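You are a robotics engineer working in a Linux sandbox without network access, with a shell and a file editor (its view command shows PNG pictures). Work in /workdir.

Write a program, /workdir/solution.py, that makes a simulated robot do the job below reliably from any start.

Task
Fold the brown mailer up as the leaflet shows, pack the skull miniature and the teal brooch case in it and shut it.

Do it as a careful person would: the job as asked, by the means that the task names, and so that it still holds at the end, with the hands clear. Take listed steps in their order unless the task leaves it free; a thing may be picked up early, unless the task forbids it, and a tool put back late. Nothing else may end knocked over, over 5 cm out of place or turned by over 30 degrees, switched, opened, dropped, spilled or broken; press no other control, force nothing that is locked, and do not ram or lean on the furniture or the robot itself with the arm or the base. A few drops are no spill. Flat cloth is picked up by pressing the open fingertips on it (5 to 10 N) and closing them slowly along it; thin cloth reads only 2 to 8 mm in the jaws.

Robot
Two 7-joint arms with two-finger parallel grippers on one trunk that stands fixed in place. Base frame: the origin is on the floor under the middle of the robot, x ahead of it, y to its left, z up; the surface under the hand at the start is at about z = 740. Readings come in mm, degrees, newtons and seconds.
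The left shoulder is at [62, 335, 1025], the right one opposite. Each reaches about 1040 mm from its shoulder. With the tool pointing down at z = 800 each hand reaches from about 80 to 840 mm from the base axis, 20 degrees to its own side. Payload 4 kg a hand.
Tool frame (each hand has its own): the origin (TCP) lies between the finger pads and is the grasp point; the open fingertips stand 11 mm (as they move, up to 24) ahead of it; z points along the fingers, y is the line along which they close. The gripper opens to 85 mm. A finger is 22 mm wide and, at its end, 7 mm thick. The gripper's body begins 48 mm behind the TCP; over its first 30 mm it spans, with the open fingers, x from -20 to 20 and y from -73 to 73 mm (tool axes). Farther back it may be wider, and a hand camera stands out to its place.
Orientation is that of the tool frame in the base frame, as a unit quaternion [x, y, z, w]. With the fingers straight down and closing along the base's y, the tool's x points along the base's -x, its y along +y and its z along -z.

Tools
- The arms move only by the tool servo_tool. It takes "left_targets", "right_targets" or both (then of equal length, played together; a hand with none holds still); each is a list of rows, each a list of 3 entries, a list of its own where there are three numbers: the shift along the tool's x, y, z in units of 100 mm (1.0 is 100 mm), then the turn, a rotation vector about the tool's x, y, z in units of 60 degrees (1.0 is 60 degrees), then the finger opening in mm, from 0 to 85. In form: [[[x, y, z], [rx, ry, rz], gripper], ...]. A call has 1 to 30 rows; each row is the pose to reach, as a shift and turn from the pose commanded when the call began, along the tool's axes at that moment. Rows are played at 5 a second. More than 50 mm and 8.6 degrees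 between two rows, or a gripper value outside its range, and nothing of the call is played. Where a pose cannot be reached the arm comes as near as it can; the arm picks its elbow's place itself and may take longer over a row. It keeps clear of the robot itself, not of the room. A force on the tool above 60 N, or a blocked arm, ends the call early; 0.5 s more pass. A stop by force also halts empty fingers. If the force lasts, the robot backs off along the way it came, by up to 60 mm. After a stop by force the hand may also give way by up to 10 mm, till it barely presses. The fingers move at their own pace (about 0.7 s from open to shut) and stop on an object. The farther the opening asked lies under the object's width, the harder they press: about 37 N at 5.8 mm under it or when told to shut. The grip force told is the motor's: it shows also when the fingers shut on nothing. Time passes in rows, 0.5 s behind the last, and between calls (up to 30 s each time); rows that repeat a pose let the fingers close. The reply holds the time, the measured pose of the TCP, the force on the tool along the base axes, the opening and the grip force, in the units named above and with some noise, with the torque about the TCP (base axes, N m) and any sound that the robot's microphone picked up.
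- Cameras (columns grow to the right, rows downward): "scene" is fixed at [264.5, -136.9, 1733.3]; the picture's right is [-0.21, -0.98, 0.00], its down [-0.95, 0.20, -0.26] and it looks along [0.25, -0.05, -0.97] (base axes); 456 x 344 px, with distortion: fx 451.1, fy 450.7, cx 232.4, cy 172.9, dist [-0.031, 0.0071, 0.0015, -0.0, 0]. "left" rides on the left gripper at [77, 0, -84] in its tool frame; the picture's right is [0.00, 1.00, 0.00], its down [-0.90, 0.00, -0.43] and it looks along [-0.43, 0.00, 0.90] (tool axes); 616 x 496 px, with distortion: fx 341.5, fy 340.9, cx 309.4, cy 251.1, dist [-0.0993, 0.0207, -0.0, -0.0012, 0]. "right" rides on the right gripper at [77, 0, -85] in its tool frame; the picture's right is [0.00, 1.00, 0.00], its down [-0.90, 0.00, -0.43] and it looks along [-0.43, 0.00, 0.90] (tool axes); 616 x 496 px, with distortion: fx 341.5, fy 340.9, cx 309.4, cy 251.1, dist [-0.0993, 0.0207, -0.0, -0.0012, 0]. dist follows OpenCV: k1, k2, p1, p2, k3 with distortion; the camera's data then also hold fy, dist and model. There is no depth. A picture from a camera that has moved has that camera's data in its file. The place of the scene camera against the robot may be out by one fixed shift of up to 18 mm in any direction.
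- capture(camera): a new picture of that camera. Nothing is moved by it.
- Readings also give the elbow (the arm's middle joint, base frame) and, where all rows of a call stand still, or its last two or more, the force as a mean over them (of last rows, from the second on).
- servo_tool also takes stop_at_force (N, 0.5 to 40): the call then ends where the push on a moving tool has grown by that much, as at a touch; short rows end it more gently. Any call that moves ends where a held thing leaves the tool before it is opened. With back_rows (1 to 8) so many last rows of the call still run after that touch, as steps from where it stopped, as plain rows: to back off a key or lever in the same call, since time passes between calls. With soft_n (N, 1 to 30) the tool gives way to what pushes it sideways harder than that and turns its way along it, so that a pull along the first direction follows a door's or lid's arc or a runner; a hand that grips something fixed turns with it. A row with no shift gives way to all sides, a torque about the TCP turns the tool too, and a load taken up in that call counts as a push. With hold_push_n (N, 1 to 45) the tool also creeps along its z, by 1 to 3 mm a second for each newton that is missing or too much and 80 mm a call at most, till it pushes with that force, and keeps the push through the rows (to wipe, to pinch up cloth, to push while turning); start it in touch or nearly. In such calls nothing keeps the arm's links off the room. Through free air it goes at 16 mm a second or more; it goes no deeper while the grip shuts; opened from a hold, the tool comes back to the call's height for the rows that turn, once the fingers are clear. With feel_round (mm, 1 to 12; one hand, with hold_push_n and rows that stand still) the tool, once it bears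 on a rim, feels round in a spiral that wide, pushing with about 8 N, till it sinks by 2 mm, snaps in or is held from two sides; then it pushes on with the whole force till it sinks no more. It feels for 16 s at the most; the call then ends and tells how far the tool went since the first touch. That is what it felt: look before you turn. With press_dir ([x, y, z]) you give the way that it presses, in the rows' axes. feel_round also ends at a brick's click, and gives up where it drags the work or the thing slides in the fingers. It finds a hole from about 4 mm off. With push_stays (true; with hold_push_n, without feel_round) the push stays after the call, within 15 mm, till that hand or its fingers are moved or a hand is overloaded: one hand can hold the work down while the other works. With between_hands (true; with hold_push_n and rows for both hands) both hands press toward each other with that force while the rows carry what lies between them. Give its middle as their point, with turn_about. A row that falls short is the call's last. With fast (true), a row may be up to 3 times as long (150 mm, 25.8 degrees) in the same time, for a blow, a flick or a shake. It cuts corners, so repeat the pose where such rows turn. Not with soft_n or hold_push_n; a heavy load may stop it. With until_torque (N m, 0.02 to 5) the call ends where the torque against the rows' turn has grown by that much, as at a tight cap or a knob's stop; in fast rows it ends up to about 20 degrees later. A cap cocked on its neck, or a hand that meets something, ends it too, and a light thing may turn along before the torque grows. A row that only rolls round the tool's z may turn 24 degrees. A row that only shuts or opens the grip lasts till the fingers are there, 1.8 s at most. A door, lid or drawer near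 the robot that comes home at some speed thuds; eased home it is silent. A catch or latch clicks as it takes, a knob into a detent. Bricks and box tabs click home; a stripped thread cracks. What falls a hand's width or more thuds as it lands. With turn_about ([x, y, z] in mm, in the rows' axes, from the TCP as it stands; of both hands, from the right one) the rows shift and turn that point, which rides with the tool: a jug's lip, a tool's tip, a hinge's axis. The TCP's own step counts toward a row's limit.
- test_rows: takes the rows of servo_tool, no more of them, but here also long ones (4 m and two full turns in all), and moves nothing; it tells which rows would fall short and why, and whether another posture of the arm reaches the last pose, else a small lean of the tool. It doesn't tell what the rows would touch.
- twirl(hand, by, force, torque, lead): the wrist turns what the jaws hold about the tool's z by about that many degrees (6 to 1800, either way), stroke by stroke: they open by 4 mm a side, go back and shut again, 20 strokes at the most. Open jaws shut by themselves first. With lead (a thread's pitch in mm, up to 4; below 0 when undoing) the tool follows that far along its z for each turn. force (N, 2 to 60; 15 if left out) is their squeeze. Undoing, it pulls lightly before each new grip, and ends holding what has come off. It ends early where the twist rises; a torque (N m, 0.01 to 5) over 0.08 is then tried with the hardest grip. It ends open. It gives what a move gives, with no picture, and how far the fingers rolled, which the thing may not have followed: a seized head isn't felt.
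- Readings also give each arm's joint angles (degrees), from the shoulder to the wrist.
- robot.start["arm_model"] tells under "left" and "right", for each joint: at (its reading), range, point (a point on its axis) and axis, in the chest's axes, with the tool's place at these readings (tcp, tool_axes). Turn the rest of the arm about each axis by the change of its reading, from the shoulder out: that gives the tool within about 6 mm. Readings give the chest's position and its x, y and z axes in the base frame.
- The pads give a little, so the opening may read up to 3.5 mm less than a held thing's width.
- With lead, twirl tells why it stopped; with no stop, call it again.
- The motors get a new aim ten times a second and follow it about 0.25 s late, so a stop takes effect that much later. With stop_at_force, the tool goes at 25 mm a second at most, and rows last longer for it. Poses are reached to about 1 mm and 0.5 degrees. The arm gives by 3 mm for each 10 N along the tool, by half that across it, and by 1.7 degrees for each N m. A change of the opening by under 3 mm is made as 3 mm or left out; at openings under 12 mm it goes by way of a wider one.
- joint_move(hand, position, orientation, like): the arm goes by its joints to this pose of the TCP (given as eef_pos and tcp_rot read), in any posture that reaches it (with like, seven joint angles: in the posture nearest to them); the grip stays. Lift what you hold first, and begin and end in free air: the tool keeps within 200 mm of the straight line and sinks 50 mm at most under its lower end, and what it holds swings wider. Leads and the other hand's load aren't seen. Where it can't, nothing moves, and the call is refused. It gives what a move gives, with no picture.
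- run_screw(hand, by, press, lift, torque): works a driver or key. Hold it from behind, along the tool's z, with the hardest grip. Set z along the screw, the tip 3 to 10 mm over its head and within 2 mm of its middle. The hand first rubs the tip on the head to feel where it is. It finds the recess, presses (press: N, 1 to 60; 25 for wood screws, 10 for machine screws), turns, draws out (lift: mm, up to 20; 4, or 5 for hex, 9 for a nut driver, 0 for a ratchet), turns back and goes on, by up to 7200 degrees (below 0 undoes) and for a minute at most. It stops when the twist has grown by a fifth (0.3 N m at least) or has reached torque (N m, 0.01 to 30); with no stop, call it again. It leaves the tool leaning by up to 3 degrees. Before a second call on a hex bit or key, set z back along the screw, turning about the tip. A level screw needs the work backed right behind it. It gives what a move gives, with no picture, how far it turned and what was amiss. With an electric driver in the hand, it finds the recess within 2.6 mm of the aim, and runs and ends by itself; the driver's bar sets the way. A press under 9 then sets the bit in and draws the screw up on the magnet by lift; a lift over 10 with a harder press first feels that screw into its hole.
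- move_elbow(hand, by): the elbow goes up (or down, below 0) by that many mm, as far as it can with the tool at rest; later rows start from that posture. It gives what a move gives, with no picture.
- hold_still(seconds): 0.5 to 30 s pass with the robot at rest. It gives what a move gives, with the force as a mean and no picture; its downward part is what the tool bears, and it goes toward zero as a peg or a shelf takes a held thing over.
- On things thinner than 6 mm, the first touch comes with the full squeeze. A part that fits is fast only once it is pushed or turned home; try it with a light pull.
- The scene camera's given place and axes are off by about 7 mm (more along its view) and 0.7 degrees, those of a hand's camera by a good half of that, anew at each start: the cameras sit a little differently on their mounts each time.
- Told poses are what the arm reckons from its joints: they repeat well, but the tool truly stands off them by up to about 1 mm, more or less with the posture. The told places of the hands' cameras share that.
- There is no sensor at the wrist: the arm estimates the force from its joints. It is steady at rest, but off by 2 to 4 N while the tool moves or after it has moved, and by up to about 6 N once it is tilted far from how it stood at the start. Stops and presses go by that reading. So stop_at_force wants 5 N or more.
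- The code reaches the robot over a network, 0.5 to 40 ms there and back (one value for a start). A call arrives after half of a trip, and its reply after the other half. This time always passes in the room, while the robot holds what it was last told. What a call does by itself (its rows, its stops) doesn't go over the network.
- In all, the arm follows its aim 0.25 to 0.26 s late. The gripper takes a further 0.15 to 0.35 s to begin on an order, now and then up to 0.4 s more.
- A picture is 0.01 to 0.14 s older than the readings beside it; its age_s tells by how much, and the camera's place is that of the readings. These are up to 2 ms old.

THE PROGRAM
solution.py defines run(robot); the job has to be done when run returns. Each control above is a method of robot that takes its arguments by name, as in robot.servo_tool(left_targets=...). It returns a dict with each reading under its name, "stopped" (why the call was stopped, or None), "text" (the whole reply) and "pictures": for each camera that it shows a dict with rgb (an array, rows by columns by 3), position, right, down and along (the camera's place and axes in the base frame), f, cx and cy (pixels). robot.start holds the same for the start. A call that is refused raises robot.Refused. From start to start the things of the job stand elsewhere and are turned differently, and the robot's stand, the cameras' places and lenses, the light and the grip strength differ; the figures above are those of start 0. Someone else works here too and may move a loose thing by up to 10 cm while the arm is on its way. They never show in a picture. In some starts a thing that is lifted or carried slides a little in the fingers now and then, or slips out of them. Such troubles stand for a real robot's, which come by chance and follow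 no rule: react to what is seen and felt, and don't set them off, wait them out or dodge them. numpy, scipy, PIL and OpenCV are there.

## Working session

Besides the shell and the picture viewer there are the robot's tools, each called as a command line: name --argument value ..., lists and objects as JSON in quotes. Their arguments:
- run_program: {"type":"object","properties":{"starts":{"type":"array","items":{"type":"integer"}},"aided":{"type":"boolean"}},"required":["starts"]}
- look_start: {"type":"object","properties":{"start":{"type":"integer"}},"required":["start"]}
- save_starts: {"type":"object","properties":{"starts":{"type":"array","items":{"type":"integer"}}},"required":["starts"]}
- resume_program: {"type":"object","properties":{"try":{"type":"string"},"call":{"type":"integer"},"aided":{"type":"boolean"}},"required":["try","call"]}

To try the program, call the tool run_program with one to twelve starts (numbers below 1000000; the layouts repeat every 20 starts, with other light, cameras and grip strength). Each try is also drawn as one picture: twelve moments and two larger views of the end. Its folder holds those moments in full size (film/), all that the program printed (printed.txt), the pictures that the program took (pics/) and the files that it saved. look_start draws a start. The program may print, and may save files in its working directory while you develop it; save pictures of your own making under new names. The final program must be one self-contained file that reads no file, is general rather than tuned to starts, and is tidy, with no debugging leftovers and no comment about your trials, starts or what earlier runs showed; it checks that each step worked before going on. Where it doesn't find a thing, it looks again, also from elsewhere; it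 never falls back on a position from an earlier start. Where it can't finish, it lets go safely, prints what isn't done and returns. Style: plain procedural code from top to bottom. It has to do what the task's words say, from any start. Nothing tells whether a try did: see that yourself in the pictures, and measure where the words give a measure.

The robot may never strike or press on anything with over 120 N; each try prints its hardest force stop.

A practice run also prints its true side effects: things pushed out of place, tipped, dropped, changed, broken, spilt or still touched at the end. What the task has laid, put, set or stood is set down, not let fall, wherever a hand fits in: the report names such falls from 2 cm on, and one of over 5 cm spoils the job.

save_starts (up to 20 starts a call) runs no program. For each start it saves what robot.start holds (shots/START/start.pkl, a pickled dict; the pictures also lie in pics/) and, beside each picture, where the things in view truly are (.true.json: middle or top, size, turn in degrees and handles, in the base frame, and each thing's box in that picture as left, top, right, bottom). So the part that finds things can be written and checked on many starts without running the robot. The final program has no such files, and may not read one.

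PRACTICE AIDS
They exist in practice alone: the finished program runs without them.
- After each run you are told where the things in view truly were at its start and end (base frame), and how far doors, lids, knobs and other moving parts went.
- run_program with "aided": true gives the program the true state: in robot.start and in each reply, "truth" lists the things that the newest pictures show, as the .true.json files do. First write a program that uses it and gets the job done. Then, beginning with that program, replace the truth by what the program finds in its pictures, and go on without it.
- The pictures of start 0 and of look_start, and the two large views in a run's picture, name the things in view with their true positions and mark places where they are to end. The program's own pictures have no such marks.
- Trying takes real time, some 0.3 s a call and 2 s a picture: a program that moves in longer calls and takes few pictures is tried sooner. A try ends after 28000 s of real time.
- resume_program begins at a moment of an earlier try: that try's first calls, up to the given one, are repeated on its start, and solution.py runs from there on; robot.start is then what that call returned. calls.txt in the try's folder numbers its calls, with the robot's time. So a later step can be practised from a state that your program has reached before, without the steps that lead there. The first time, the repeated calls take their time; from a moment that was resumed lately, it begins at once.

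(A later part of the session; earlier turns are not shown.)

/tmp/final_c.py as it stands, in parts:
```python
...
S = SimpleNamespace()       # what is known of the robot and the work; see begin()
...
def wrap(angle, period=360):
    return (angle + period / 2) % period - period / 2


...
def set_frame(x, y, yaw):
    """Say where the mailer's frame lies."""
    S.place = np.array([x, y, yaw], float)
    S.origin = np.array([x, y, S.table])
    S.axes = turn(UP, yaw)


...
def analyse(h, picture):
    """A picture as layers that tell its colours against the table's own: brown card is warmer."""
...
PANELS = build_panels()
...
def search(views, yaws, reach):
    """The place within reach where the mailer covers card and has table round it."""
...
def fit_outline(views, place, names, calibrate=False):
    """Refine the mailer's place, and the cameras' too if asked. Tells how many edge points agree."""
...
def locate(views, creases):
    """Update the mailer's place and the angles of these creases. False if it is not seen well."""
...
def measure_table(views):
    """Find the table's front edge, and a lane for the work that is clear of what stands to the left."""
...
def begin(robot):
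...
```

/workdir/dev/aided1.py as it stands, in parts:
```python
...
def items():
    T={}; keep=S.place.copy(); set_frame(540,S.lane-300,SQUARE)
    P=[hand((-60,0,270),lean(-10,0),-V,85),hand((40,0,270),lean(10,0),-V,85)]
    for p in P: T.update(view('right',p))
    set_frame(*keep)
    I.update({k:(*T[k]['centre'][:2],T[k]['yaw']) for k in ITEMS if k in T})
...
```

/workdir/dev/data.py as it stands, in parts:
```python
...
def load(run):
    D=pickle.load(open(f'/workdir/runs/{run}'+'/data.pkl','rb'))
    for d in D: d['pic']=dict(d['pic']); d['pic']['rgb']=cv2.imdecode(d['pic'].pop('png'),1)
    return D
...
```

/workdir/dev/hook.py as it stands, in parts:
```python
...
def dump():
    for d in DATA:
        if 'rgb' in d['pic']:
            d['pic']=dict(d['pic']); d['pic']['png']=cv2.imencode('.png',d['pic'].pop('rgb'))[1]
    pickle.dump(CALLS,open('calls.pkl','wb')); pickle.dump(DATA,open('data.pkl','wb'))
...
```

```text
truly, at the end (base frame, mm): brown mailer left wall top middle [513.0, 167.0, 799.0], turned to 93.4 degrees (shut 90.0, open 0.0); brown mailer right wall top middle [507.0, 6.0, 799.0], turned to 91.3 degrees (shut 90.0, open 0.0); brown mailer left lid wing middle [513.0, 155.0, 776.0], turned to 99.0 degrees (shut 90.0, open 0.0); brown mailer left outer wall middle [513.0, 170.0, 771.0], turned to 89.5 degrees (shut 90.0, open 0.0); brown mailer left inner wall middle [513.0, 163.0, 771.0], turned to 85.9 degrees (shut 90.0, open 0.0); brown mailer right lid wing middle [509.0, 19.0, 777.0], turned to 103.3 degrees (shut 90.0, open 0.0); brown mailer right outer wall middle [507.0, 3.0, 771.0], turned to 89.5 degrees (shut 90.0, open 0.0); brown mailer right inner wall middle [507.0, 10.0, 771.0], turned to 87.9 degrees (shut 90.0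, open 0.0); brown mailer lid middle [510.0, 86.0, 797.0], turned to 91.4 degrees (shut 90.0, open 0.0); brown mailer back wall middle [561.0, 85.0, 771.0], turned to 91.3 degrees (shut 90.0, open 0.0); brown mailer tuck flap middle [461.0, 88.0, 769.0], turned to 88.2 degrees (shut 90.0, open 0.0); brown mailer front wall middle [458.0, 88.0, 770.0], turned to 89.2 degrees (shut 90.0, open 0.0); press platen middle [598.0, 405.0, 761.0], turned 0.0 degrees; leaflet middle [769.0, -257.0, 873.0], turned -97.0 degrees; yellow painting block middle [500.0, 590.0, 749.0], turned -90.0 degrees
truly, parts that move: brown mailer left front ear turns from 90 (shut) to 0 (open) degrees: -0 at the start, -69.9 to 172 on the way, 89.4 at the end; brown mailer front wall turns from 90 (shut) to 0 (open) degrees: 0 at the start, 0 to 158.5 on the way, 89.2 at the end; brown mailer left outer wall turns from 90 (shut) to 0 (open) degrees: -0 at the start, -0 to 90.4 on the way, 89.5 at the end; brown mailer left wall top turns from 90 (shut) to 0 (open) degrees: -0 at the start, -0 to 99.2 on the way, 93.4 at the end; brown mailer left inner wall turns from 90 (shut) to 0 (open) degrees: -0 at the start, -0 to 109.2 on the way, 85.9 at the end; brown mailer right front ear turns from 90 (shut) to 0 (open) degrees: -0 at the start, -58.3 to 172 on the way, 89.4 at the end; brown mailer left back ear turns from 90 (shut) to 0 (open) degrees: 0 at the start, -78.8 to 163.4 on the way, 89.5 at the end; brown mailer back wall turns from 90 (shut) to 0 (open) degrees: -0 at the start, -0 to 164.5 on the way, 91.3 at the end
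The mailer is folded, packed and shut.

start 26509: the program ran to its end; ended at 653 s after 334 calls; force stops 0; side effects: none; picture: runs/071_start26509/film.png
truly, at the start (base frame, mm): brown mailer middle [534.0, 51.0, 741.0], turned -64.0 degrees; skull miniature middle [509.0, -217.0, 748.0], turned -139.0 degrees; brown mailer inside top [538.0, 53.0, 743.0], turned -64.0 degrees; teal brooch case middle [616.0, -231.0, 748.0], turned 44.0 degrees; brown mailer left front ear middle [418.0, 109.0, 741.0], turned to -0.0 degrees (shut 90.0, open 0.0); brown mailer left outer wall middle [485.0, 152.0, 741.0], turned to -0.0 degrees (shut 90.0, open 0.0); brown mailer left wall top middle [471.0, 181.0, 741.0], turned to -0.0 degrees (shut 90.0, open 0.0); brown mailer left inner wall middle [457.0, 210.0, 741.0], turned to -0.0 degrees (shut 90.0, open 0.0); brown mailer right front ear middle [508.0, -76.0, 741.0], turned to -0.0 degrees (shut 90.0, open 0.0); brown mailer front wall middle [462.0, 16.0, 741.0], turned to 0.0 degrees (shut 90.0, open 0.0); brown mailer right inner wall middle [611.0, -108.0, 741.0], turned to -0.0 degrees (shut 90.0, open 0.0); brown mailer left back ear middle [561.0, 178.0, 741.0], turned to 0.0 degrees (shut 90.0, open 0.0); brown mailer right wall top middle [597.0, -79.0, 741.0], turned to -0.0 degrees (shut 90.0, open 0.0); leaflet middle [771.0, -282.0, 873.0], turned -92.0 degrees; brown mailer right outer wall middle [583.0, -50.0, 741.0], turned to -0.0 degrees (shut 90.0, open 0.0); brown mailer back wall middle [607.0, 86.0, 741.0], turned to -0.0 degrees (shut 90.0, open 0.0)
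truly, at the end (base frame, mm): brown mailer middle [513.0, 81.0, 741.0], turned -91.0 degrees; brown mailer left wall top middle [514.0, 161.0, 799.0], turned to 92.1 degrees (shut 90.0, open 0.0); brown mailer right wall top middle [512.0, 1.0, 799.0], turned to 92.4 degrees (shut 90.0, open 0.0); brown mailer left lid wing middle [515.0, 150.0, 776.0], turned to 99.7 degrees (shut 90.0, open 0.0); brown mailer right lid wing middle [513.0, 14.0, 777.0], turned to 103.3 degrees (shut 90.0, open 0.0); brown mailer left outer wall middle [514.0, 165.0, 771.0], turned to 89.5 degrees (shut 90.0, open 0.0); brown mailer right outer wall middle [511.0, -2.0, 771.0], turned to 89.5 degrees (shut 90.0, open 0.0); brown mailer left inner wall middle [514.0, 158.0, 771.0], turned to 87.2 degrees (shut 90.0, open 0.0); brown mailer right inner wall middle [512.0, 5.0, 771.0], turned to 86.9 degrees (shut 90.0, open 0.0); brown mailer lid middle [513.0, 81.0, 797.0], turned to 91.5 degrees (shut 90.0, open 0.0); brown mailer back wall middle [563.0, 81.0, 771.0], turned to 91.2 degrees (shut 90.0, open 0.0); brown mailer tuck flap middle [464.0, 82.0, 769.0], turned to 88.1 degrees (shut 90.0, open 0.0); brown mailer front wall middle [461.0, 82.0, 770.0], turned to 89.3 degrees (shut 90.0, open 0.0); press platen middle [598.0, 405.0, 761.0], turned 0.0 degrees; leaflet middle [771.0, -282.0, 873.0], turned -92.0 degrees; yellow painting block middle [500.0, 590.0, 749.0], turned -90.0 degrees
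truly, parts that move: brown mailer left front ear turns from 90 (shut) to 0 (open) degrees: -0 at the start, -67 to 172 on the way, 89.4 at the end; brown mailer left outer wall turns from 90 (shut) to 0 (open) degrees: -0 at the start, -0 to 90.4 on the way, 89.5 at the end; brown mailer left wall top turns from 90 (shut) to 0 (open) degrees: -0 at the start, -0 to 99.3 on the way, 92.1 at the end; brown mailer left inner wall turns from 90 (shut) to 0 (open) degrees: -0 at the start, -0 to 109 on the way, 87.2 at the end; brown mailer right front ear turns from 90 (shut) to 0 (open) degrees: -0 at the start, -56.1 to 172 on the way, 89.4 at the end; brown mailer front wall turns from 90 (shut) to 0 (open) degrees: 0 at the start, 0 to 157.6 on the way, 89.3 at the end; brown mailer right inner wall turns from 90 (shut) to 0 (open) degrees: -0 at the start, -0 to 109.5 on the way, 86.9 at the end; brown mailer left back ear turns from 90 (shut) to 0 (open) degrees: 0 at the start, -78.8 to 160.8 on the way, 89.5 at the end
The mailer is folded, packed and shut.

start 27610: the program ran to its end; ended at 655 s after 320 calls; force stops 0; side effects: none; picture: runs/071_start27610/film.png
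truly, at the start (base frame, mm): brown mailer middle [625.0, 102.0, 741.0], turned -50.0 degrees; skull miniature middle [593.0, -342.0, 748.0], turned 26.0 degrees; brown mailer inside top [628.0, 105.0, 743.0], turned -50.0 degrees; teal brooch case middle [493.0, -152.0, 748.0], turned -137.0 degrees; brown mailer left front ear middle [499.0, 131.0, 741.0], turned to -0.0 degrees (shut 90.0, open 0.0); brown mailer left outer wall middle [553.0, 189.0, 741.0], turned to -0.0 degrees (shut 90.0, open 0.0); brown mailer left wall top middle [533.0, 214.0, 741.0], turned to -0.0 degrees (shut 90.0, open 0.0); brown mailer left inner wall middle [513.0, 238.0, 741.0], turned to -0.0 degrees (shut 90.0, open 0.0); brown mailer left back ear middle [621.0, 231.0, 741.0], turned to 0.0 degrees (shut 90.0, open 0.0); brown mailer front wall middle [563.0, 51.0, 741.0], turned to 0.0 degrees (shut 90.0, open 0.0); brown mailer back wall middle [687.0, 154.0, 741.0], turned to -0.0 degrees (shut 90.0, open 0.0); press platen middle [598.0, 355.0, 761.0], turned 0.0 degrees; brown mailer left lid wing middle [689.0, 276.0, 741.0], turned to 0.0 degrees (shut 90.0, open 0.0); brown mailer right front ear middle [630.0, -27.0, 741.0], turned to -0.0 degrees (shut 90.0, open 0.0); brown mailer lid middle [748.0, 204.0, 741.0], turned to -0.0 degrees (shut 90.0, open 0.0); brown mailer right outer wall middle [697.0, 15.0, 741.0], turned to -0.0 degrees (shut 90.0, open 0.0)
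truly, at the end (base frame, mm): brown mailer left wall top middle [519.0, 149.0, 799.0], turned to 93.9 degrees (shut 90.0, open 0.0); brown mailer right wall top middle [514.0, -12.0, 799.0], turned to 92.0 degrees (shut 90.0, open 0.0); brown mailer left lid wing middle [519.0, 137.0, 776.0], turned to 99.6 degrees (shut 90.0, open 0.0); brown mailer left outer wall middle [519.0, 152.0, 771.0], turned to 89.5 degrees (shut 90.0, open 0.0); brown mailer right lid wing middle [516.0, 1.0, 777.0], turned to 103.3 degrees (shut 90.0, open 0.0); brown mailer right outer wall middle [514.0, -15.0, 771.0], turned to 89.5 degrees (shut 90.0, open 0.0); brown mailer left inner wall middle [519.0, 145.0, 771.0], turned to 85.4 degrees (shut 90.0, open 0.0); brown mailer right inner wall middle [515.0, -8.0, 771.0], turned to 87.3 degrees (shut 90.0, open 0.0); brown mailer lid middle [517.0, 69.0, 797.0], turned to 91.4 degrees (shut 90.0, open 0.0); brown mailer back wall middle [567.0, 67.0, 771.0], turned to 91.2 degrees (shut 90.0, open 0.0); brown mailer tuck flap middle [468.0, 70.0, 769.0], turned to 88.1 degrees (shut 90.0, open 0.0); brown mailer front wall middle [465.0, 70.0, 770.0], turned to 89.2 degrees (shut 90.0, open 0.0); press platen middle [601.0, 364.0, 761.0], turned -1.0 degrees; leaflet middle [802.0, -330.0, 873.0], turned -90.0 degrees; yellow painting block middle [500.0, 540.0, 749.0], turned -90.0 degrees
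truly, parts that move: brown mailer left front ear turns from 90 (shut) to 0 (open) degrees: -0 at the start, -67.6 to 171.9 on the way, 89.4 at the end; brown mailer left outer wall turns from 90 (shut) to 0 (open) degrees: -0 at the start, -0 to 90.3 on the way, 89.5 at the end; brown mailer left wall top turns from 90 (shut) to 0 (open) degrees: -0 at the start, -0 to 99.2 on the way, 93.9 at the end; brown mailer left inner wall turns from 90 (shut) to 0 (open) degrees: -0 at the start, -0 to 109 on the way, 85.4 at the end; brown mailer left back ear turns from 90 (shut) to 0 (open) degrees: 0 at the start, -78.8 to 162.8 on the way, 89.5 at the end; brown mailer front wall turns from 90 (shut) to 0 (open) degrees: 0 at the start, 0 to 157.8 on the way, 89.2 at the end; brown mailer back wall turns from 90 (shut) to 0 (open) degrees: -0 at the start, -0 to 164.4 on the way, 91.2 at the end; brown mailer left lid wing turns from 90 (shut) to 0 (open) degrees: 0 at the start, 0 to 172 on the way, 99.6 at the end
The mailer is folded, packed and shut.

start 28712: the program ran to its end; ended at 665 s after 329 calls; force stops 0; side effects: none; picture: runs/071_start28712/film.png
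truly, at the start (base frame, mm): brown mailer middle [593.0, 97.0, 741.0], turned 153.0 degrees; skull miniature middle [555.0, -234.0, 748.0], turned -17.0 degrees; brown mailer inside top [592.0, 93.0, 743.0], turned 153.0 degrees; teal brooch case middle [462.0, -343.0, 748.0], turned -7.0 degrees; brown mailer right outer wall middle [493.0, 148.0, 741.0], turned to -0.0 degrees (shut 90.0, open 0.0); brown mailer right front ear middle [538.0, 214.0, 741.0], turned to -0.0 degrees (shut 90.0, open 0.0); brown mailer right wall top middle [464.0, 163.0, 741.0], turned to -0.0 degrees (shut 90.0, open 0.0); brown mailer right inner wall middle [436.0, 177.0, 741.0], turned to -0.0 degrees (shut 90.0, open 0.0); brown mailer right back ear middle [466.0, 73.0, 741.0], turned to 0.0 degrees (shut 90.0, open 0.0); brown mailer front wall middle [630.0, 168.0, 741.0], turned to 0.0 degrees (shut 90.0, open 0.0); brown mailer back wall middle [557.0, 25.0, 741.0], turned to -0.0 degrees (shut 90.0, open 0.0); press platen middle [598.0, 355.0, 761.0], turned 0.0 degrees; brown mailer right lid wing middle [438.0, -3.0, 741.0], turned to 0.0 degrees (shut 90.0, open 0.0); brown mailer left front ear middle [721.0, 121.0, 741.0], turned to -0.0 degrees (shut 90.0, open 0.0); brown mailer left outer wall middle [694.0, 46.0, 741.0], turned to -0.0 degrees (shut 90.0, open 0.0); brown mailer lid middle [521.0, -45.0, 741.0], turned to -0.0 degrees (shut 90.0, open 0.0)
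truly, at the end (base frame, mm): brown mailer left wall top middle [514.0, 147.0, 799.0], turned to 92.8 degrees (shut 90.0, open 0.0); brown mailer right wall top middle [508.0, -13.0, 799.0], turned to 92.9 degrees (shut 90.0, open 0.0); brown mailer left lid wing middle [515.0, 136.0, 777.0], turned to 98.8 degrees (shut 90.0, open 0.0); brown mailer right lid wing middle [510.0, 0.0, 777.0], turned to 103.3 degrees (shut 90.0, open 0.0); brown mailer left outer wall middle [514.0, 151.0, 771.0], turned to 89.5 degrees (shut 90.0, open 0.0); brown mailer right outer wall middle [508.0, -16.0, 771.0], turned to 89.5 degrees (shut 90.0, open 0.0); brown mailer left inner wall middle [514.0, 143.0, 771.0], turned to 86.5 degrees (shut 90.0, open 0.0); brown mailer right inner wall middle [509.0, -9.0, 771.0], turned to 86.4 degrees (shut 90.0, open 0.0); brown mailer left front ear middle [485.0, 148.0, 769.0], turned to 89.4 degrees (shut 90.0, open 0.0); brown mailer lid middle [512.0, 67.0, 797.0], turned to 91.1 degrees (shut 90.0, open 0.0); brown mailer back wall middle [562.0, 65.0, 771.0], turned to 91.2 degrees (shut 90.0, open 0.0); brown mailer tuck flap middle [463.0, 69.0, 770.0], turned to 88.4 degrees (shut 90.0, open 0.0); brown mailer front wall middle [460.0, 69.0, 770.0], turned to 89.2 degrees (shut 90.0, open 0.0); press platen middle [598.0, 355.0, 761.0], turned 0.0 degrees; leaflet middle [779.0, -293.0, 873.0], turned -88.0 degrees; yellow painting block middle [500.0, 540.0, 749.0], turned -90.0 degrees
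truly, parts that move: brown mailer right outer wall turns from 90 (shut) to 0 (open) degrees: -0 at the start, -0.1 to 90.5 on the way, 89.5 at the end; brown mailer right front ear turns from 90 (shut) to 0 (open) degrees: -0 at the start, -55.6 to 172 on the way, 89.4 at the end; brown mailer right wall top turns from 90 (shut) to 0 (open) degrees: -0 at the start, -0.4 to 99 on the way, 92.9 at the end; brown mailer right inner wall turns from 90 (shut) to 0 (open) degrees: -0 at the start, -0 to 109.1 on the way, 86.4 at the end; brown mailer right back ear turns from 90 (shut) to 0 (open) degrees: 0 at the start, -78.8 to 161.7 on the way, 89.4 at the end; brown mailer front wall turns from 90 (shut) to 0 (open) degrees: 0 at the start, 0 to 157.5 on the way, 89.2 at the end; brown mailer back wall turns from 90 (shut) to 0 (open) degrees: -0 at the start, -0 to 163.7 on the way, 91.2 at the end; brown mailer right lid wing turns from 90 (shut) to 0 (open) degrees: 0 at the start, 0 to 172 on the way, 103.3 at the end
The mailer is folded, packed and shut.

start 29814: the program ran to its end; ended at 684 s after 346 calls; force stops 0; side effects: none; picture: runs/071_start29814/film.png
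truly, at the start (base frame, mm): brown mailer middle [579.0, -43.0, 741.0], turned -56.0 degrees; skull miniature middle [511.0, -284.0, 748.0], turned 176.0 degrees; brown mailer inside top [583.0, -41.0, 743.0], turned -56.0 degrees; teal brooch case middle [633.0, -298.0, 748.0], turned 124.0 degrees; brown mailer left wall top middle [498.0, 77.0, 741.0], turned to -0.0 degrees (shut 90.0, open 0.0); brown mailer left inner wall middle [481.0, 103.0, 741.0], turned to -0.0 degrees (shut 90.0, open 0.0); brown mailer left front ear middle [456.0, -3.0, 741.0], turned to -0.0 degrees (shut 90.0, open 0.0); brown mailer left outer wall middle [516.0, 50.0, 741.0], turned to -0.0 degrees (shut 90.0, open 0.0); brown mailer left back ear middle [588.0, 86.0, 741.0], turned to 0.0 degrees (shut 90.0, open 0.0); brown mailer front wall middle [513.0, -88.0, 741.0], turned to 0.0 degrees (shut 90.0, open 0.0); brown mailer back wall middle [646.0, 2.0, 741.0], turned to -0.0 degrees (shut 90.0, open 0.0); brown mailer left lid wing middle [660.0, 123.0, 741.0], turned to 0.0 degrees (shut 90.0, open 0.0); brown mailer right front ear middle [571.0, -172.0, 741.0], turned to -0.0 degrees (shut 90.0, open 0.0); press platen middle [598.0, 255.0, 761.0], turned 0.0 degrees; brown mailer lid middle [711.0, 46.0, 741.0], turned to -0.0 degrees (shut 90.0, open 0.0); brown mailer right outer wall middle [642.0, -137.0, 741.0], turned to -0.0 degrees (shut 90.0, open 0.0)
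truly, at the end (base frame, mm): brown mailer left wall top middle [513.0, 58.0, 800.0], turned to 90.4 degrees (shut 90.0, open 0.0); brown mailer right wall top middle [508.0, -102.0, 799.0], turned to 93.8 degrees (shut 90.0, open 0.0); brown mailer left lid wing middle [514.0, 47.0, 776.0], turned to 99.3 degrees (shut 90.0, open 0.0); brown mailer left outer wall middle [513.0, 62.0, 771.0], turned to 89.5 degrees (shut 90.0, open 0.0); brown mailer right lid wing middle [510.0, -89.0, 777.0], turned to 103.3 degrees (shut 90.0, open 0.0); brown mailer right outer wall middle [508.0, -105.0, 771.0], turned to 89.5 degrees (shut 90.0, open 0.0); brown mailer left inner wall middle [513.0, 54.0, 771.0], turned to 88.9 degrees (shut 90.0, open 0.0); brown mailer right inner wall middle [508.0, -98.0, 771.0], turned to 85.5 degrees (shut 90.0, open 0.0); brown mailer lid middle [511.0, -22.0, 797.0], turned to 91.3 degrees (shut 90.0, open 0.0); brown mailer back wall middle [562.0, -23.0, 771.0], turned to 91.3 degrees (shut 90.0, open 0.0); brown mailer tuck flap middle [462.0, -20.0, 769.0], turned to 88.2 degrees (shut 90.0, open 0.0); brown mailer front wall middle [459.0, -20.0, 770.0], turned to 89.1 degrees (shut 90.0, open 0.0); press platen middle [598.0, 255.0, 761.0], turned 0.0 degrees; yellow painting block middle [500.0, 440.0, 749.0], turned -90.0 degrees; leaflet middle [802.0, -425.0, 873.0], turned -90.0 degrees
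truly, parts that move: brown mailer left wall top turns from 90 (shut) to 0 (open) degrees: -0 at the start, -0 to 99.2 on the way, 90.4 at the end; brown mailer left inner wall turns from 90 (shut) to 0 (open) degrees: -0 at the start, -0 to 110.1 on the way, 88.9 at the end; brown mailer left front ear turns from 90 (shut) to 0 (open) degrees: -0 at the start, -64.2 to 172 on the way, 89.4 at the end; brown mailer left outer wall turns from 90 (shut) to 0 (open) degrees: -0 at the start, -0 to 90.4 on the way, 89.5 at the end; brown mailer left back ear turns from 90 (shut) to 0 (open) degrees: 0 at the start, -78.8 to 164.6 on the way, 89.5 at the end; brown mailer front wall turns from 90 (shut) to 0 (open) degrees: 0 at the start, 0 to 156.7 on the way, 89.1 at the end; brown mailer back wall turns from 90 (shut) to 0 (open) degrees: -0 at the start, -0 to 164.8 on the way, 91.3 at the end; brown mailer left lid wing turns from 90 (shut) to 0 (open) degrees: 0 at the start, 0 to 172 on the way, 99.3 at the end
The mailer is folded, packed and shut.

start 30916: the program ran to its end; ended at 452 s after 239 calls; force stops 0; side effects: none; picture: runs/071_start30916/film.png
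truly, at the start (base frame, mm): brown mailer middle [546.0, -17.0, 741.0], turned -106.0 degrees; skull miniature middle [556.0, -278.0, 748.0], turned -129.0 degrees; brown mailer inside top [549.0, -18.0, 743.0], turned -106.0 degrees; teal brooch case middle [574.0, -388.0, 748.0], turned 111.0 degrees; leaflet middle [780.0, -429.0, 873.0], turned -90.0 degrees; brown mailer front wall middle [468.0, 5.0, 741.0], turned to 0.0 degrees (shut 90.0, open 0.0); brown mailer left front ear middle [497.0, 103.0, 741.0], turned to -0.0 degrees (shut 90.0, open 0.0); brown mailer left outer wall middle [576.0, 91.0, 741.0], turned to -0.0 degrees (shut 90.0, open 0.0); brown mailer right front ear middle [442.0, -94.0, 741.0], turned to -0.0 degrees (shut 90.0, open 0.0); brown mailer left wall top middle [585.0, 122.0, 741.0], turned to -0.0 degrees (shut 90.0, open 0.0); brown mailer left inner wall middle [594.0, 152.0, 741.0], turned to -0.0 degrees (shut 90.0, open 0.0); brown mailer right outer wall middle [515.0, -126.0, 741.0], turned to -0.0 degrees (shut 90.0, open 0.0); brown mailer back wall middle [623.0, -39.0, 741.0], turned to -0.0 degrees (shut 90.0, open 0.0); brown mailer left back ear middle [650.0, 60.0, 741.0], turned to 0.0 degrees (shut 90.0, open 0.0); brown mailer right wall top middle [506.0, -157.0, 741.0], turned to -0.0 degrees (shut 90.0, open 0.0); brown mailer right inner wall middle [497.0, -187.0, 741.0], turned to -0.0 degrees (shut 90.0, open 0.0)
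truly, at the end (base frame, mm): brown mailer middle [469.0, -69.0, 741.0], turned -73.0 degrees; skull miniature middle [489.0, -465.0, 748.0], turned -90.0 degrees; brown mailer inside top [473.0, -68.0, 743.0], turned -73.0 degrees; teal brooch case middle [574.0, -388.0, 748.0], turned 111.0 degrees; brown mailer left lid wing middle [495.0, 36.0, 850.0], turned to 1.3 degrees (shut 90.0, open 0.0); brown mailer right lid wing middle [551.0, -141.0, 850.0], turned to 0.0 degrees (shut 90.0, open 0.0); brown mailer tuck flap middle [526.0, -51.0, 924.0], turned to 0.1 degrees (shut 90.0, open 0.0); brown mailer lid middle [523.0, -52.0, 849.0], turned to 0.4 degrees (shut 90.0, open 0.0); brown mailer right front ear middle [424.0, -190.0, 743.0], turned to 1.3 degrees (shut 90.0, open 0.0); brown mailer left back ear middle [501.0, 45.0, 768.0], turned to -30.1 degrees (shut 90.0, open 0.0); brown mailer right inner wall middle [521.0, -238.0, 742.0], turned to 0.1 degrees (shut 90.0, open 0.0); brown mailer right wall top middle [512.0, -207.0, 742.0], turned to -0.1 degrees (shut 90.0, open 0.0); brown mailer right outer wall middle [503.0, -177.0, 742.0], turned to 0.0 degrees (shut 90.0, open 0.0); brown mailer right back ear middle [560.0, -145.0, 768.0], turned to -30.1 degrees (shut 90.0, open 0.0); brown mailer left inner wall middle [417.0, 99.0, 742.0], turned to -0.0 degrees (shut 90.0, open 0.0); brown mailer left wall top middle [426.0, 69.0, 742.0], turned to 0.0 degrees (shut 90.0, open 0.0)
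truly, parts that move: brown mailer front wall turns from 90 (shut) to 0 (open) degrees: 0 at the start, 0 to 4.9 on the way, 1.1 at the end; brown mailer left front ear turns from 90 (shut) to 0 (open) degrees: -0 at the start, -0.2 to -0 on the way, -0.2 at the end; brown mailer left outer wall turns from 90 (shut) to 0 (open) degrees: -0 at the start, -0 to 1.1 on the way, 0 at the end; brown mailer right front ear turns from 90 (shut) to 0 (open) degrees: -0 at the start, -0 to 1.4 on the way, 1.3 at the end; brown mailer left wall top turns from 90 (shut) to 0 (open) degrees: -0 at the start, -0 to -0 on the way, 0 at the end; brown mailer left inner wall turns from 90 (shut) to 0 (open) degrees: -0 at the start, -0 to -0 on the way, -0 at the end; brown mailer right outer wall turns from 90 (shut) to 0 (open) degrees: -0 at the start, -0 to 0.2 on the way, 0 at the end; brown mailer back wall turns from 90 (shut) to 0 (open) degrees: -0 at the start, -0 to 156.6 on the way, 87.2 at the end
Trouble: the back wall stayed flat
Once more: fold the back wall.
Trouble: the back wall stayed flat
Once more: fold the back wall.
Trouble: the arm has no posture for the next step
Once more: fold the front wall.
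Trouble: the arm has no posture for the next step
Once more: fold the front wall.
Trouble: the arm has no posture for the next step
Not done: fold the front wall, draw the mailer from the edge, fold the left ears, fold the right ears, stand the back wall upright, lock the right side, lock the left side, pack the teal brooch case, pack the skull miniature, bend the flaps of the lid, shut the lid.

start 31018: the program ran to its end; ended at 628 s after 308 calls; force stops 0; side effects: none; picture: runs/071_start31018/film.png
truly, at the start (base frame, mm): brown mailer middle [589.0, 18.0, 741.0], turned -86.0 degrees; skull miniature middle [520.0, -220.0, 748.0], turned -165.0 degrees; brown mailer inside top [593.0, 19.0, 743.0], turned -86.0 degrees; teal brooch case middle [613.0, -260.0, 748.0], turned 87.0 degrees; brown mailer left front ear middle [504.0, 116.0, 741.0], turned to -0.0 degrees (shut 90.0, open 0.0); brown mailer left outer wall middle [583.0, 131.0, 741.0], turned to -0.0 degrees (shut 90.0, open 0.0); brown mailer left wall top middle [581.0, 163.0, 741.0], turned to -0.0 degrees (shut 90.0, open 0.0); brown mailer left inner wall middle [579.0, 194.0, 741.0], turned to -0.0 degrees (shut 90.0, open 0.0); brown mailer front wall middle [509.0, 13.0, 741.0], turned to 0.0 degrees (shut 90.0, open 0.0); brown mailer left back ear middle [662.0, 125.0, 741.0], turned to 0.0 degrees (shut 90.0, open 0.0); brown mailer back wall middle [670.0, 23.0, 741.0], turned to -0.0 degrees (shut 90.0, open 0.0); brown mailer left lid wing middle [743.0, 121.0, 741.0], turned to 0.0 degrees (shut 90.0, open 0.0); brown mailer right front ear middle [517.0, -89.0, 741.0], turned to -0.0 degrees (shut 90.0, open 0.0); press platen middle [598.0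, 355.0, 761.0], turned 0.0 degrees; brown mailer right outer wall middle [596.0, -94.0, 741.0], turned to -0.0 degrees (shut 90.0, open 0.0); brown mailer lid middle [749.0, 28.0, 741.0], turned to -0.0 degrees (shut 90.0, open 0.0)
truly, at the end (base frame, mm): brown mailer middle [512.0, 71.0, 741.0], turned -91.0 degrees; brown mailer left wall top middle [514.0, 151.0, 799.0], turned to 91.2 degrees (shut 90.0, open 0.0); brown mailer right wall top middle [510.0, -9.0, 799.0], turned to 92.0 degrees (shut 90.0, open 0.0); brown mailer left lid wing middle [515.0, 139.0, 777.0], turned to 98.8 degrees (shut 90.0, open 0.0); brown mailer right lid wing middle [511.0, 4.0, 777.0], turned to 103.3 degrees (shut 90.0, open 0.0); brown mailer left outer wall middle [514.0, 154.0, 771.0], turned to 89.5 degrees (shut 90.0, open 0.0); brown mailer right outer wall middle [510.0, -13.0, 771.0], turned to 89.5 degrees (shut 90.0, open 0.0); brown mailer left inner wall middle [514.0, 147.0, 771.0], turned to 88.0 degrees (shut 90.0, open 0.0); brown mailer right inner wall middle [510.0, -6.0, 771.0], turned to 87.3 degrees (shut 90.0, open 0.0); brown mailer lid middle [512.0, 71.0, 798.0], turned to 91.3 degrees (shut 90.0, open 0.0); brown mailer back wall middle [563.0, 70.0, 771.0], turned to 91.0 degrees (shut 90.0, open 0.0); brown mailer tuck flap middle [463.0, 72.0, 770.0], turned to 88.3 degrees (shut 90.0, open 0.0); brown mailer front wall middle [460.0, 72.0, 770.0], turned to 89.4 degrees (shut 90.0, open 0.0); press platen middle [598.0, 355.0, 761.0], turned 0.0 degrees; leaflet middle [802.0, -325.0, 873.0], turned -90.0 degrees; yellow painting block middle [500.0, 540.0, 749.0], turned -90.0 degrees
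truly, parts that move: brown mailer left front ear turns from 90 (shut) to 0 (open) degrees: -0 at the start, -68.2 to 172 on the way, 89.4 at the end; brown mailer left outer wall turns from 90 (shut) to 0 (open) degrees: -0 at the start, -0 to 90.3 on the way, 89.5 at the end; brown mailer left wall top turns from 90 (shut) to 0 (open) degrees: -0 at the start, -0 to 99.2 on the way, 91.2 at the end; brown mailer left inner wall turns from 90 (shut) to 0 (open) degrees: -0 at the start, -0 to 108 on the way, 88 at the end; brown mailer front wall turns from 90 (shut) to 0 (open) degrees: 0 at the start, 0 to 158 on the way, 89.4 at the end; brown mailer left back ear turns from 90 (shut) to 0 (open) degrees: 0 at the start, -78.3 to 161.6 on the way, 89.4 at the end; brown mailer back wall turns from 90 (shut) to 0 (open) degrees: -0 at the start, -0 to 163.6 on the way, 91 at the end; brown mailer left lid wing turns from 90 (shut) to 0 (open) degrees: 0 at the start, 0 to 172 on the way, 98.8 at the end
The mailer is folded, packed and shut.
```

View /workdir/runs/071_start30916/film.png

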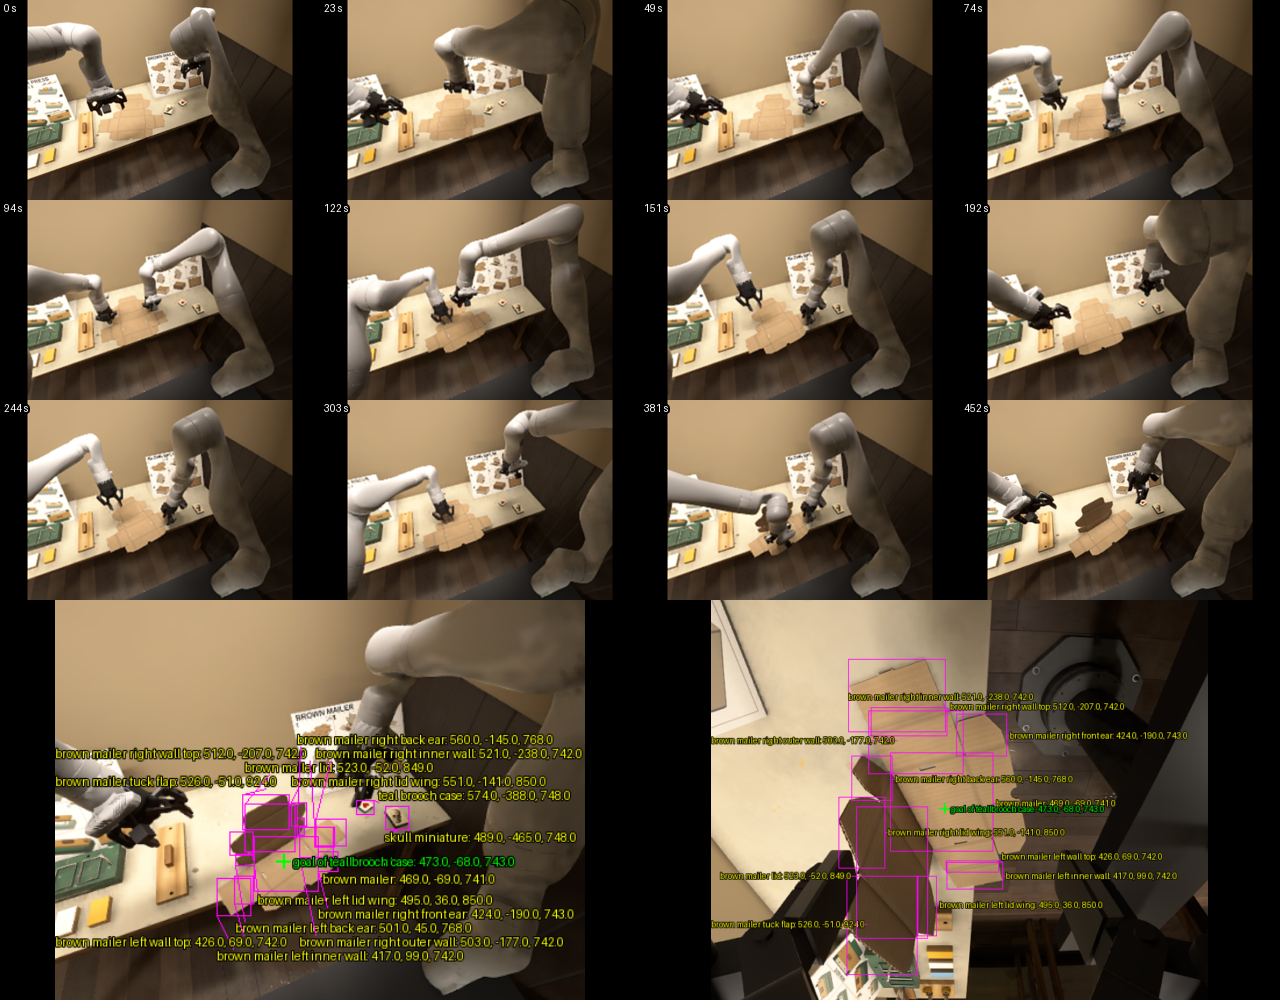

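```bash
cd /workdir; cat dev/shots.py; ls runs/071_start30916/pics | grep png | tr '\n' ' '; echo; ls runs/071_start22101/pics | grep png | tr '\n' ' '
```

```text
import pickle,glob,numpy as np,sys,cv2
# shots.py run first last [cols] [scale]
run=f'/workdir/runs/{sys.argv[1]}'; a,b=int(sys.argv[2]),int(sys.argv[3])
cols=int((sys.argv[4:]or[4])[0]); sc=float((sys.argv[5:]or[.55])[0])
ims=[]
for d in pickle.load(open(run+'/data.pkl','rb')):
    if a<=d['n']<=b:
        im=cv2.resize(cv2.imdecode(d['pic']['png'],1)[...,::-1],None,fx=sc,fy=sc,interpolation=cv2.INTER_AREA); cv2.putText(im,f"{d['n']} {d['tag']} {d['h']}",(3,14),0,.5,(0,255,255),1); ims.append(im)
while len(ims)%cols: ims.append(ims[0]*0)
cv2.imwrite('/workdir/view/s.png',np.vstack([np.hstack(ims[i:i+cols]) for i in range(0,len(ims),cols)]))
000_left.png 000_right.png 000_scene.png 004_left.png 006_left.png 009_left.png 011_left.png 013_left.png 019_right.png 021_right.png 024_right.png 026_right.png 028_right.png 031_right.png 033_right.png 037_right.png 039_right.png 054_right.png 056_right.png 072_left.png 086_left.png 118_left.png 127_left.png 140_left.png 170_left.png 179_left.png 192_left.png 220_left.png 229_left.png 245_left.png 260_left.png 275_left.png 
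000_left.png 000_right.png 000_scene.png 004_left.png 006_left.png 009_left.png 011_left.png 013_left.png 019_right.png 021_right.png 024_right.png 026_right.png 029_right.png 031_right.png 034_right.png 043_right.png 045_right.png 058_right.png 060_right.png 076_left.png 106_left.png 117_left.png 143_right.png 146_left.png 156_left.png 174_left.png 179_right.png 181_right.png 182_left.png 184_right.png 199_right.png 206_right.png 222_right.png 246_left.png 248_right.png 250_right.png 253_right.png 254_left.png 257_right.png 259_right.png 268_right.png 270_right.png 271_left.png 275_right.png 277_right.png 290_right.png 293_right.png 295_left.png 297_left.png 299_left.png 307_left.png 309_left.png 311_left.png 313_right.png 315_right.png 317_left.png 321_right.png 323_right.png 341_left.png 343_right.png 345_right.png 347_right.png 349_right.png 351_right.png 352_left.png 354_right.png 356_right.png 358_right.png 361_left.png 364_right.png 366_right.png 382_right.png 389_left.png 391_right.png 419_left.png 421_right.png 428_left.png 441_left.png 443_right.png 
```

```bash
cd /workdir; cat > dev/mont.py <<'E'
import sys,glob,cv2,numpy as np,os
# mont.py run first last [cols] [scale]
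run=f'/workdir/runs/{sys.argv[1]}'; a,b=int(sys.argv[2]),int(sys.argv[3])
cols=int((sys.argv[4:]or[4])[0]); sc=float((sys.argv[5:]or[.55])[0]); ims=[]
for f in sorted(glob.glob(run+'/pics/*.png')):
    n=os.path.basename(f)[:-4]
    if a<=int(n[:3])<=b and 'scene' not in n:
        im=cv2.resize(cv2.imread(f),None,fx=sc,fy=sc,interpolation=cv2.INTER_AREA); cv2.putText(im,n,(3,14),0,.5,(0,255,255),1); ims.append(im)
while len(ims)%cols: ims.append(ims[0]*0)
cv2.imwrite('/workdir/view/s.png',np.vstack([np.hstack(ims[i:i+cols]) for i in range(0,len(ims),cols)]))
E
python dev/mont.py 071_start30916 72 275 4 .6; cat runs/071_start30916/pics/086_left.json; ls runs/071_start30916/film; awk '{printf "%s:%s ", $1,$2}' runs/071_start30916/calls.txt | cut -c1-2600
```

```text
{"position": [488.6, 142.5, 1081.1], "right": [0.0079, -0.9398, 0.3417], "down": [-0.9621, 0.0861, 0.2589], "along": [-0.2727, -0.3308, -0.9034], "f": 341.5, "cx": 309.4, "cy": 251.1, "fy": 340.9, "dist": [-0.0993, 0.0207, -0.0, -0.0012, 0], "model": "radial", "age_s": 0.05}00_0s.png
01_23s.png
02_49s.png
03_74s.png
04_94s.png
05_122s.png
06_151s.png
07_192s.png
08_244s.png
09_303s.png
10_381s.png
11_452s.png
1:5.0 2:6.3 3:6.3 4:8.1 5:8.1 6:11.4 7:11.4 8:14.8 9:14.8 10:16.3 11:16.3 12:17.7 13:22.7 14:24.0 15:24.0 16:25.7 17:25.7 18:29.0 19:29.0 20:32.4 21:32.4 22:33.9 23:33.9 24:37.5 25:37.5 26:39.3 27:39.3 28:42.6 29:43.3 30:43.3 31:44.4 32:44.4 33:45.7 34:47.1 35:49.1 36:49.8 37:51.7 38:52.8 39:54.1 40:55.0 41:56.9 42:58.3 43:59.8 44:59.8 45:61.5 46:61.5 47:66.2 48:67.0 49:68.6 50:73.8 51:75.4 52:76.1 53:77.7 54:79.0 55:82.1 56:84.2 57:86.1 58:86.1 59:89.4 60:90.1 61:91.8 62:93.7 63:94.4 64:96.1 65:97.4 66:100.9 67:103.0 68:104.9 69:104.9 70:107.2 71:108.3 72:109.5 73:111.1 74:114.6 75:116.3 76:121.6 77:127.3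 78:128.3 79:130.0 80:132.2 81:135.2 82:138.9 83:141.9 84:143.6 85:147.4 86:148.9 87:149.6 88:151.4 89:152.9 90:156.0 91:158.9 92:160.0 93:160.0 94:161.4 95:163.5 96:165.3 97:166.6 98:167.7 99:169.3 100:170.9 101:170.9 102:175.4 103:176.1 104:177.7 105:180.4 106:181.1 107:182.6 108:184.1 109:187.5 110:189.8 111:191.9 112:191.9 113:195.2 114:196.3 115:197.6 116:199.1 117:203.7 118:207.7 119:210.8 120:212.6 121:217.9 122:223.6 123:224.6 124:226.3 125:228.5 126:231.4 127:234.3 128:237.3 129:238.8 130:242.5 131:244.0 132:244.7 133:246.3 134:247.8 135:251.1 136:254.2 137:255.8 138:255.8 139:257.2 140:258.5 141:259.6 142:260.9 143:262.9 144:264.5 145:266.0 146:266.0 147:270.2 148:270.9 149:272.4 150:274.9 151:275.6 152:277.1 153:278.6 154:281.3 155:284.2 156:286.3 157:286.3 158:289.7 159:290.8 160:292.2 161:293.7 162:299.1 163:303.1 164:306.3 165:308.1 166:313.4 167:319.1 168:320.1 169:321.8 170:323.5 171:327.9 172:331.8 173:334.1 174:337.8 175:339.3 176:340.1 177:341.9 178:343.4 179:345.9 180:348.2 181:349.3 182:349.3 183:352.2 184:353.5 185:360.0 186:360.9 187:366.2 188:370.9 189:373.2 190:373.2 191:378.6 192:380.7 193:382.1 194:383.0 195:384.6 196:386.1 197:387.8 198:388.8 199:389.9 200:392.6 201:394.0 202:395.3 203:396.9 204:398.9 205:398.9 206:401.5 207:402.9 208:403.8 209:405.4 210:407.4 211:409.1 212:410.1 213:411.2 214:414.1 215:415.2 216:416.5 217:417.6 218:419.5 219:419.5 220:421.9 221:423.2 222:424.1 223:425.9 224:427.9 225:434.1 226:435.0 227:436.1 228:438.8 229:439.8 230:441.1 231:442.2 232:444.1 233:444.1 234:445.2 235:446.5 236:448.4 237:449.3 238:450.7 239:451.8 
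```

View /workdir/view/s.png

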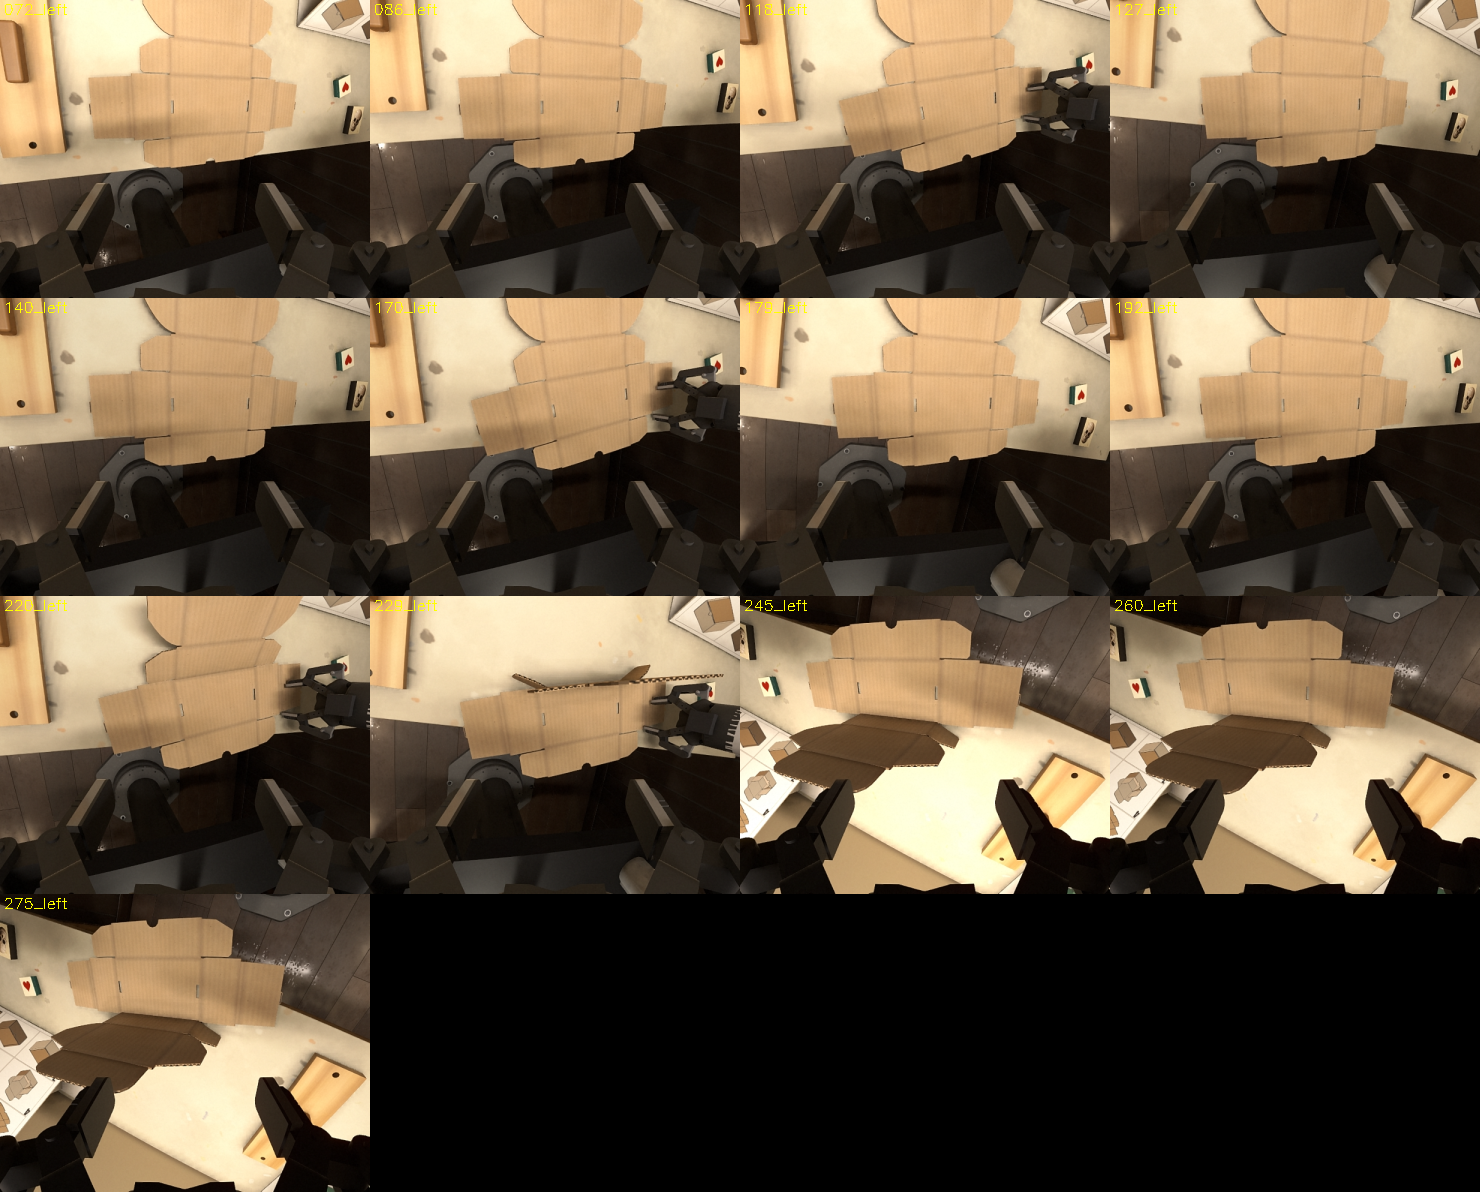

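```bash
cd /workdir; cat > dev/rebuild.py <<'E'
# rebuild.py run out pic pic ... : the program's beliefs after the survey and the given flat looks
import sys,json,pickle,cv2,numpy as np,glob,os
np.set_printoptions(precision=1,suppress=True,linewidth=200)
G={}; exec(open('/tmp/final_c.py').read(),G); globals().update(G)
run='/workdir/runs/'+sys.argv[1]
def pic(n):
    d={k:(np.array(v) if isinstance(v,list) else v) for k,v in json.load(open(f'{run}/pics/{n}.json')).items()}
    d['rgb']=cv2.imread(f'{run}/pics/{n}.png')[...,::-1].copy(); return analyse(n.split('_')[1],d)
st=pickle.load(open(glob.glob('/workdir/shots/*/start.pkl')[0],'rb'))
begin(SimpleNamespace(start=st))
names=[os.path.basename(f)[:-4] for f in sorted(glob.glob(run+'/pics/*.png'))][3:]
views=[pic(n) for n in names[:10]]
guess=search(views[::3],np.arange(-180,180,5),500); place,ag=fit_outline(views,guess,PANELS,calibrate=True)
set_frame(*place[:2],wrap(place[2])); measure_table(views); print(S.place,ag,S.edge,S.lane,S.mount)
for n in sys.argv[3:]:
    print(n,locate([pic(n)],()),S.place)
pickle.dump({k:v for k,v in vars(S).items() if k not in('robot','reply')},open(sys.argv[2],'wb'))
E
python dev/rebuild.py 071_start30916 /tmp/s30916.pkl 072_left 086_left; python dev/rebuild.py 071_start30916 /tmp/x.pkl 072_left 086_left 118_left 127_left 140_left 170_left 179_left 192_left;  grep -h "edge" runs/0[56]*/log.txt | grep -o "edge.*" | awk '{print $2}' | sort | uniq -c
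```

```text
[ 546.2  -16.2 -105.9] 2135 418.0 -34.0 {'left': array([ 0.6,  1.2,  3.3, -0.1,  0. , -0. ]), 'right': array([2.3, 0.6, 7.7, 0.2, 0. , 0.2])}
072_left True [524.3 -30.  -90.1]
086_left True [463.5 -32.4 -90. ]
[ 546.2  -16.2 -105.9] 2135 418.0 -34.0 {'left': array([ 0.6,  1.2,  3.3, -0.1,  0. , -0. ]), 'right': array([2.3, 0.6, 7.7, 0.2, 0. , 0.2])}
072_left True [524.3 -30.  -90.1]
086_left True [463.5 -32.4 -90. ]
118_left True [479.4 -54.  -80.5]
127_left True [479.6 -54.5 -80. ]
140_left True [469.2 -36.2 -90.3]
170_left True [486.7 -59.8 -79.2]
179_left True [487.2 -60.9 -78.6]
192_left True [474.4 -41.9 -89.5]
      1 410.0
      5 414.0
     26 418.0
     28 call
```

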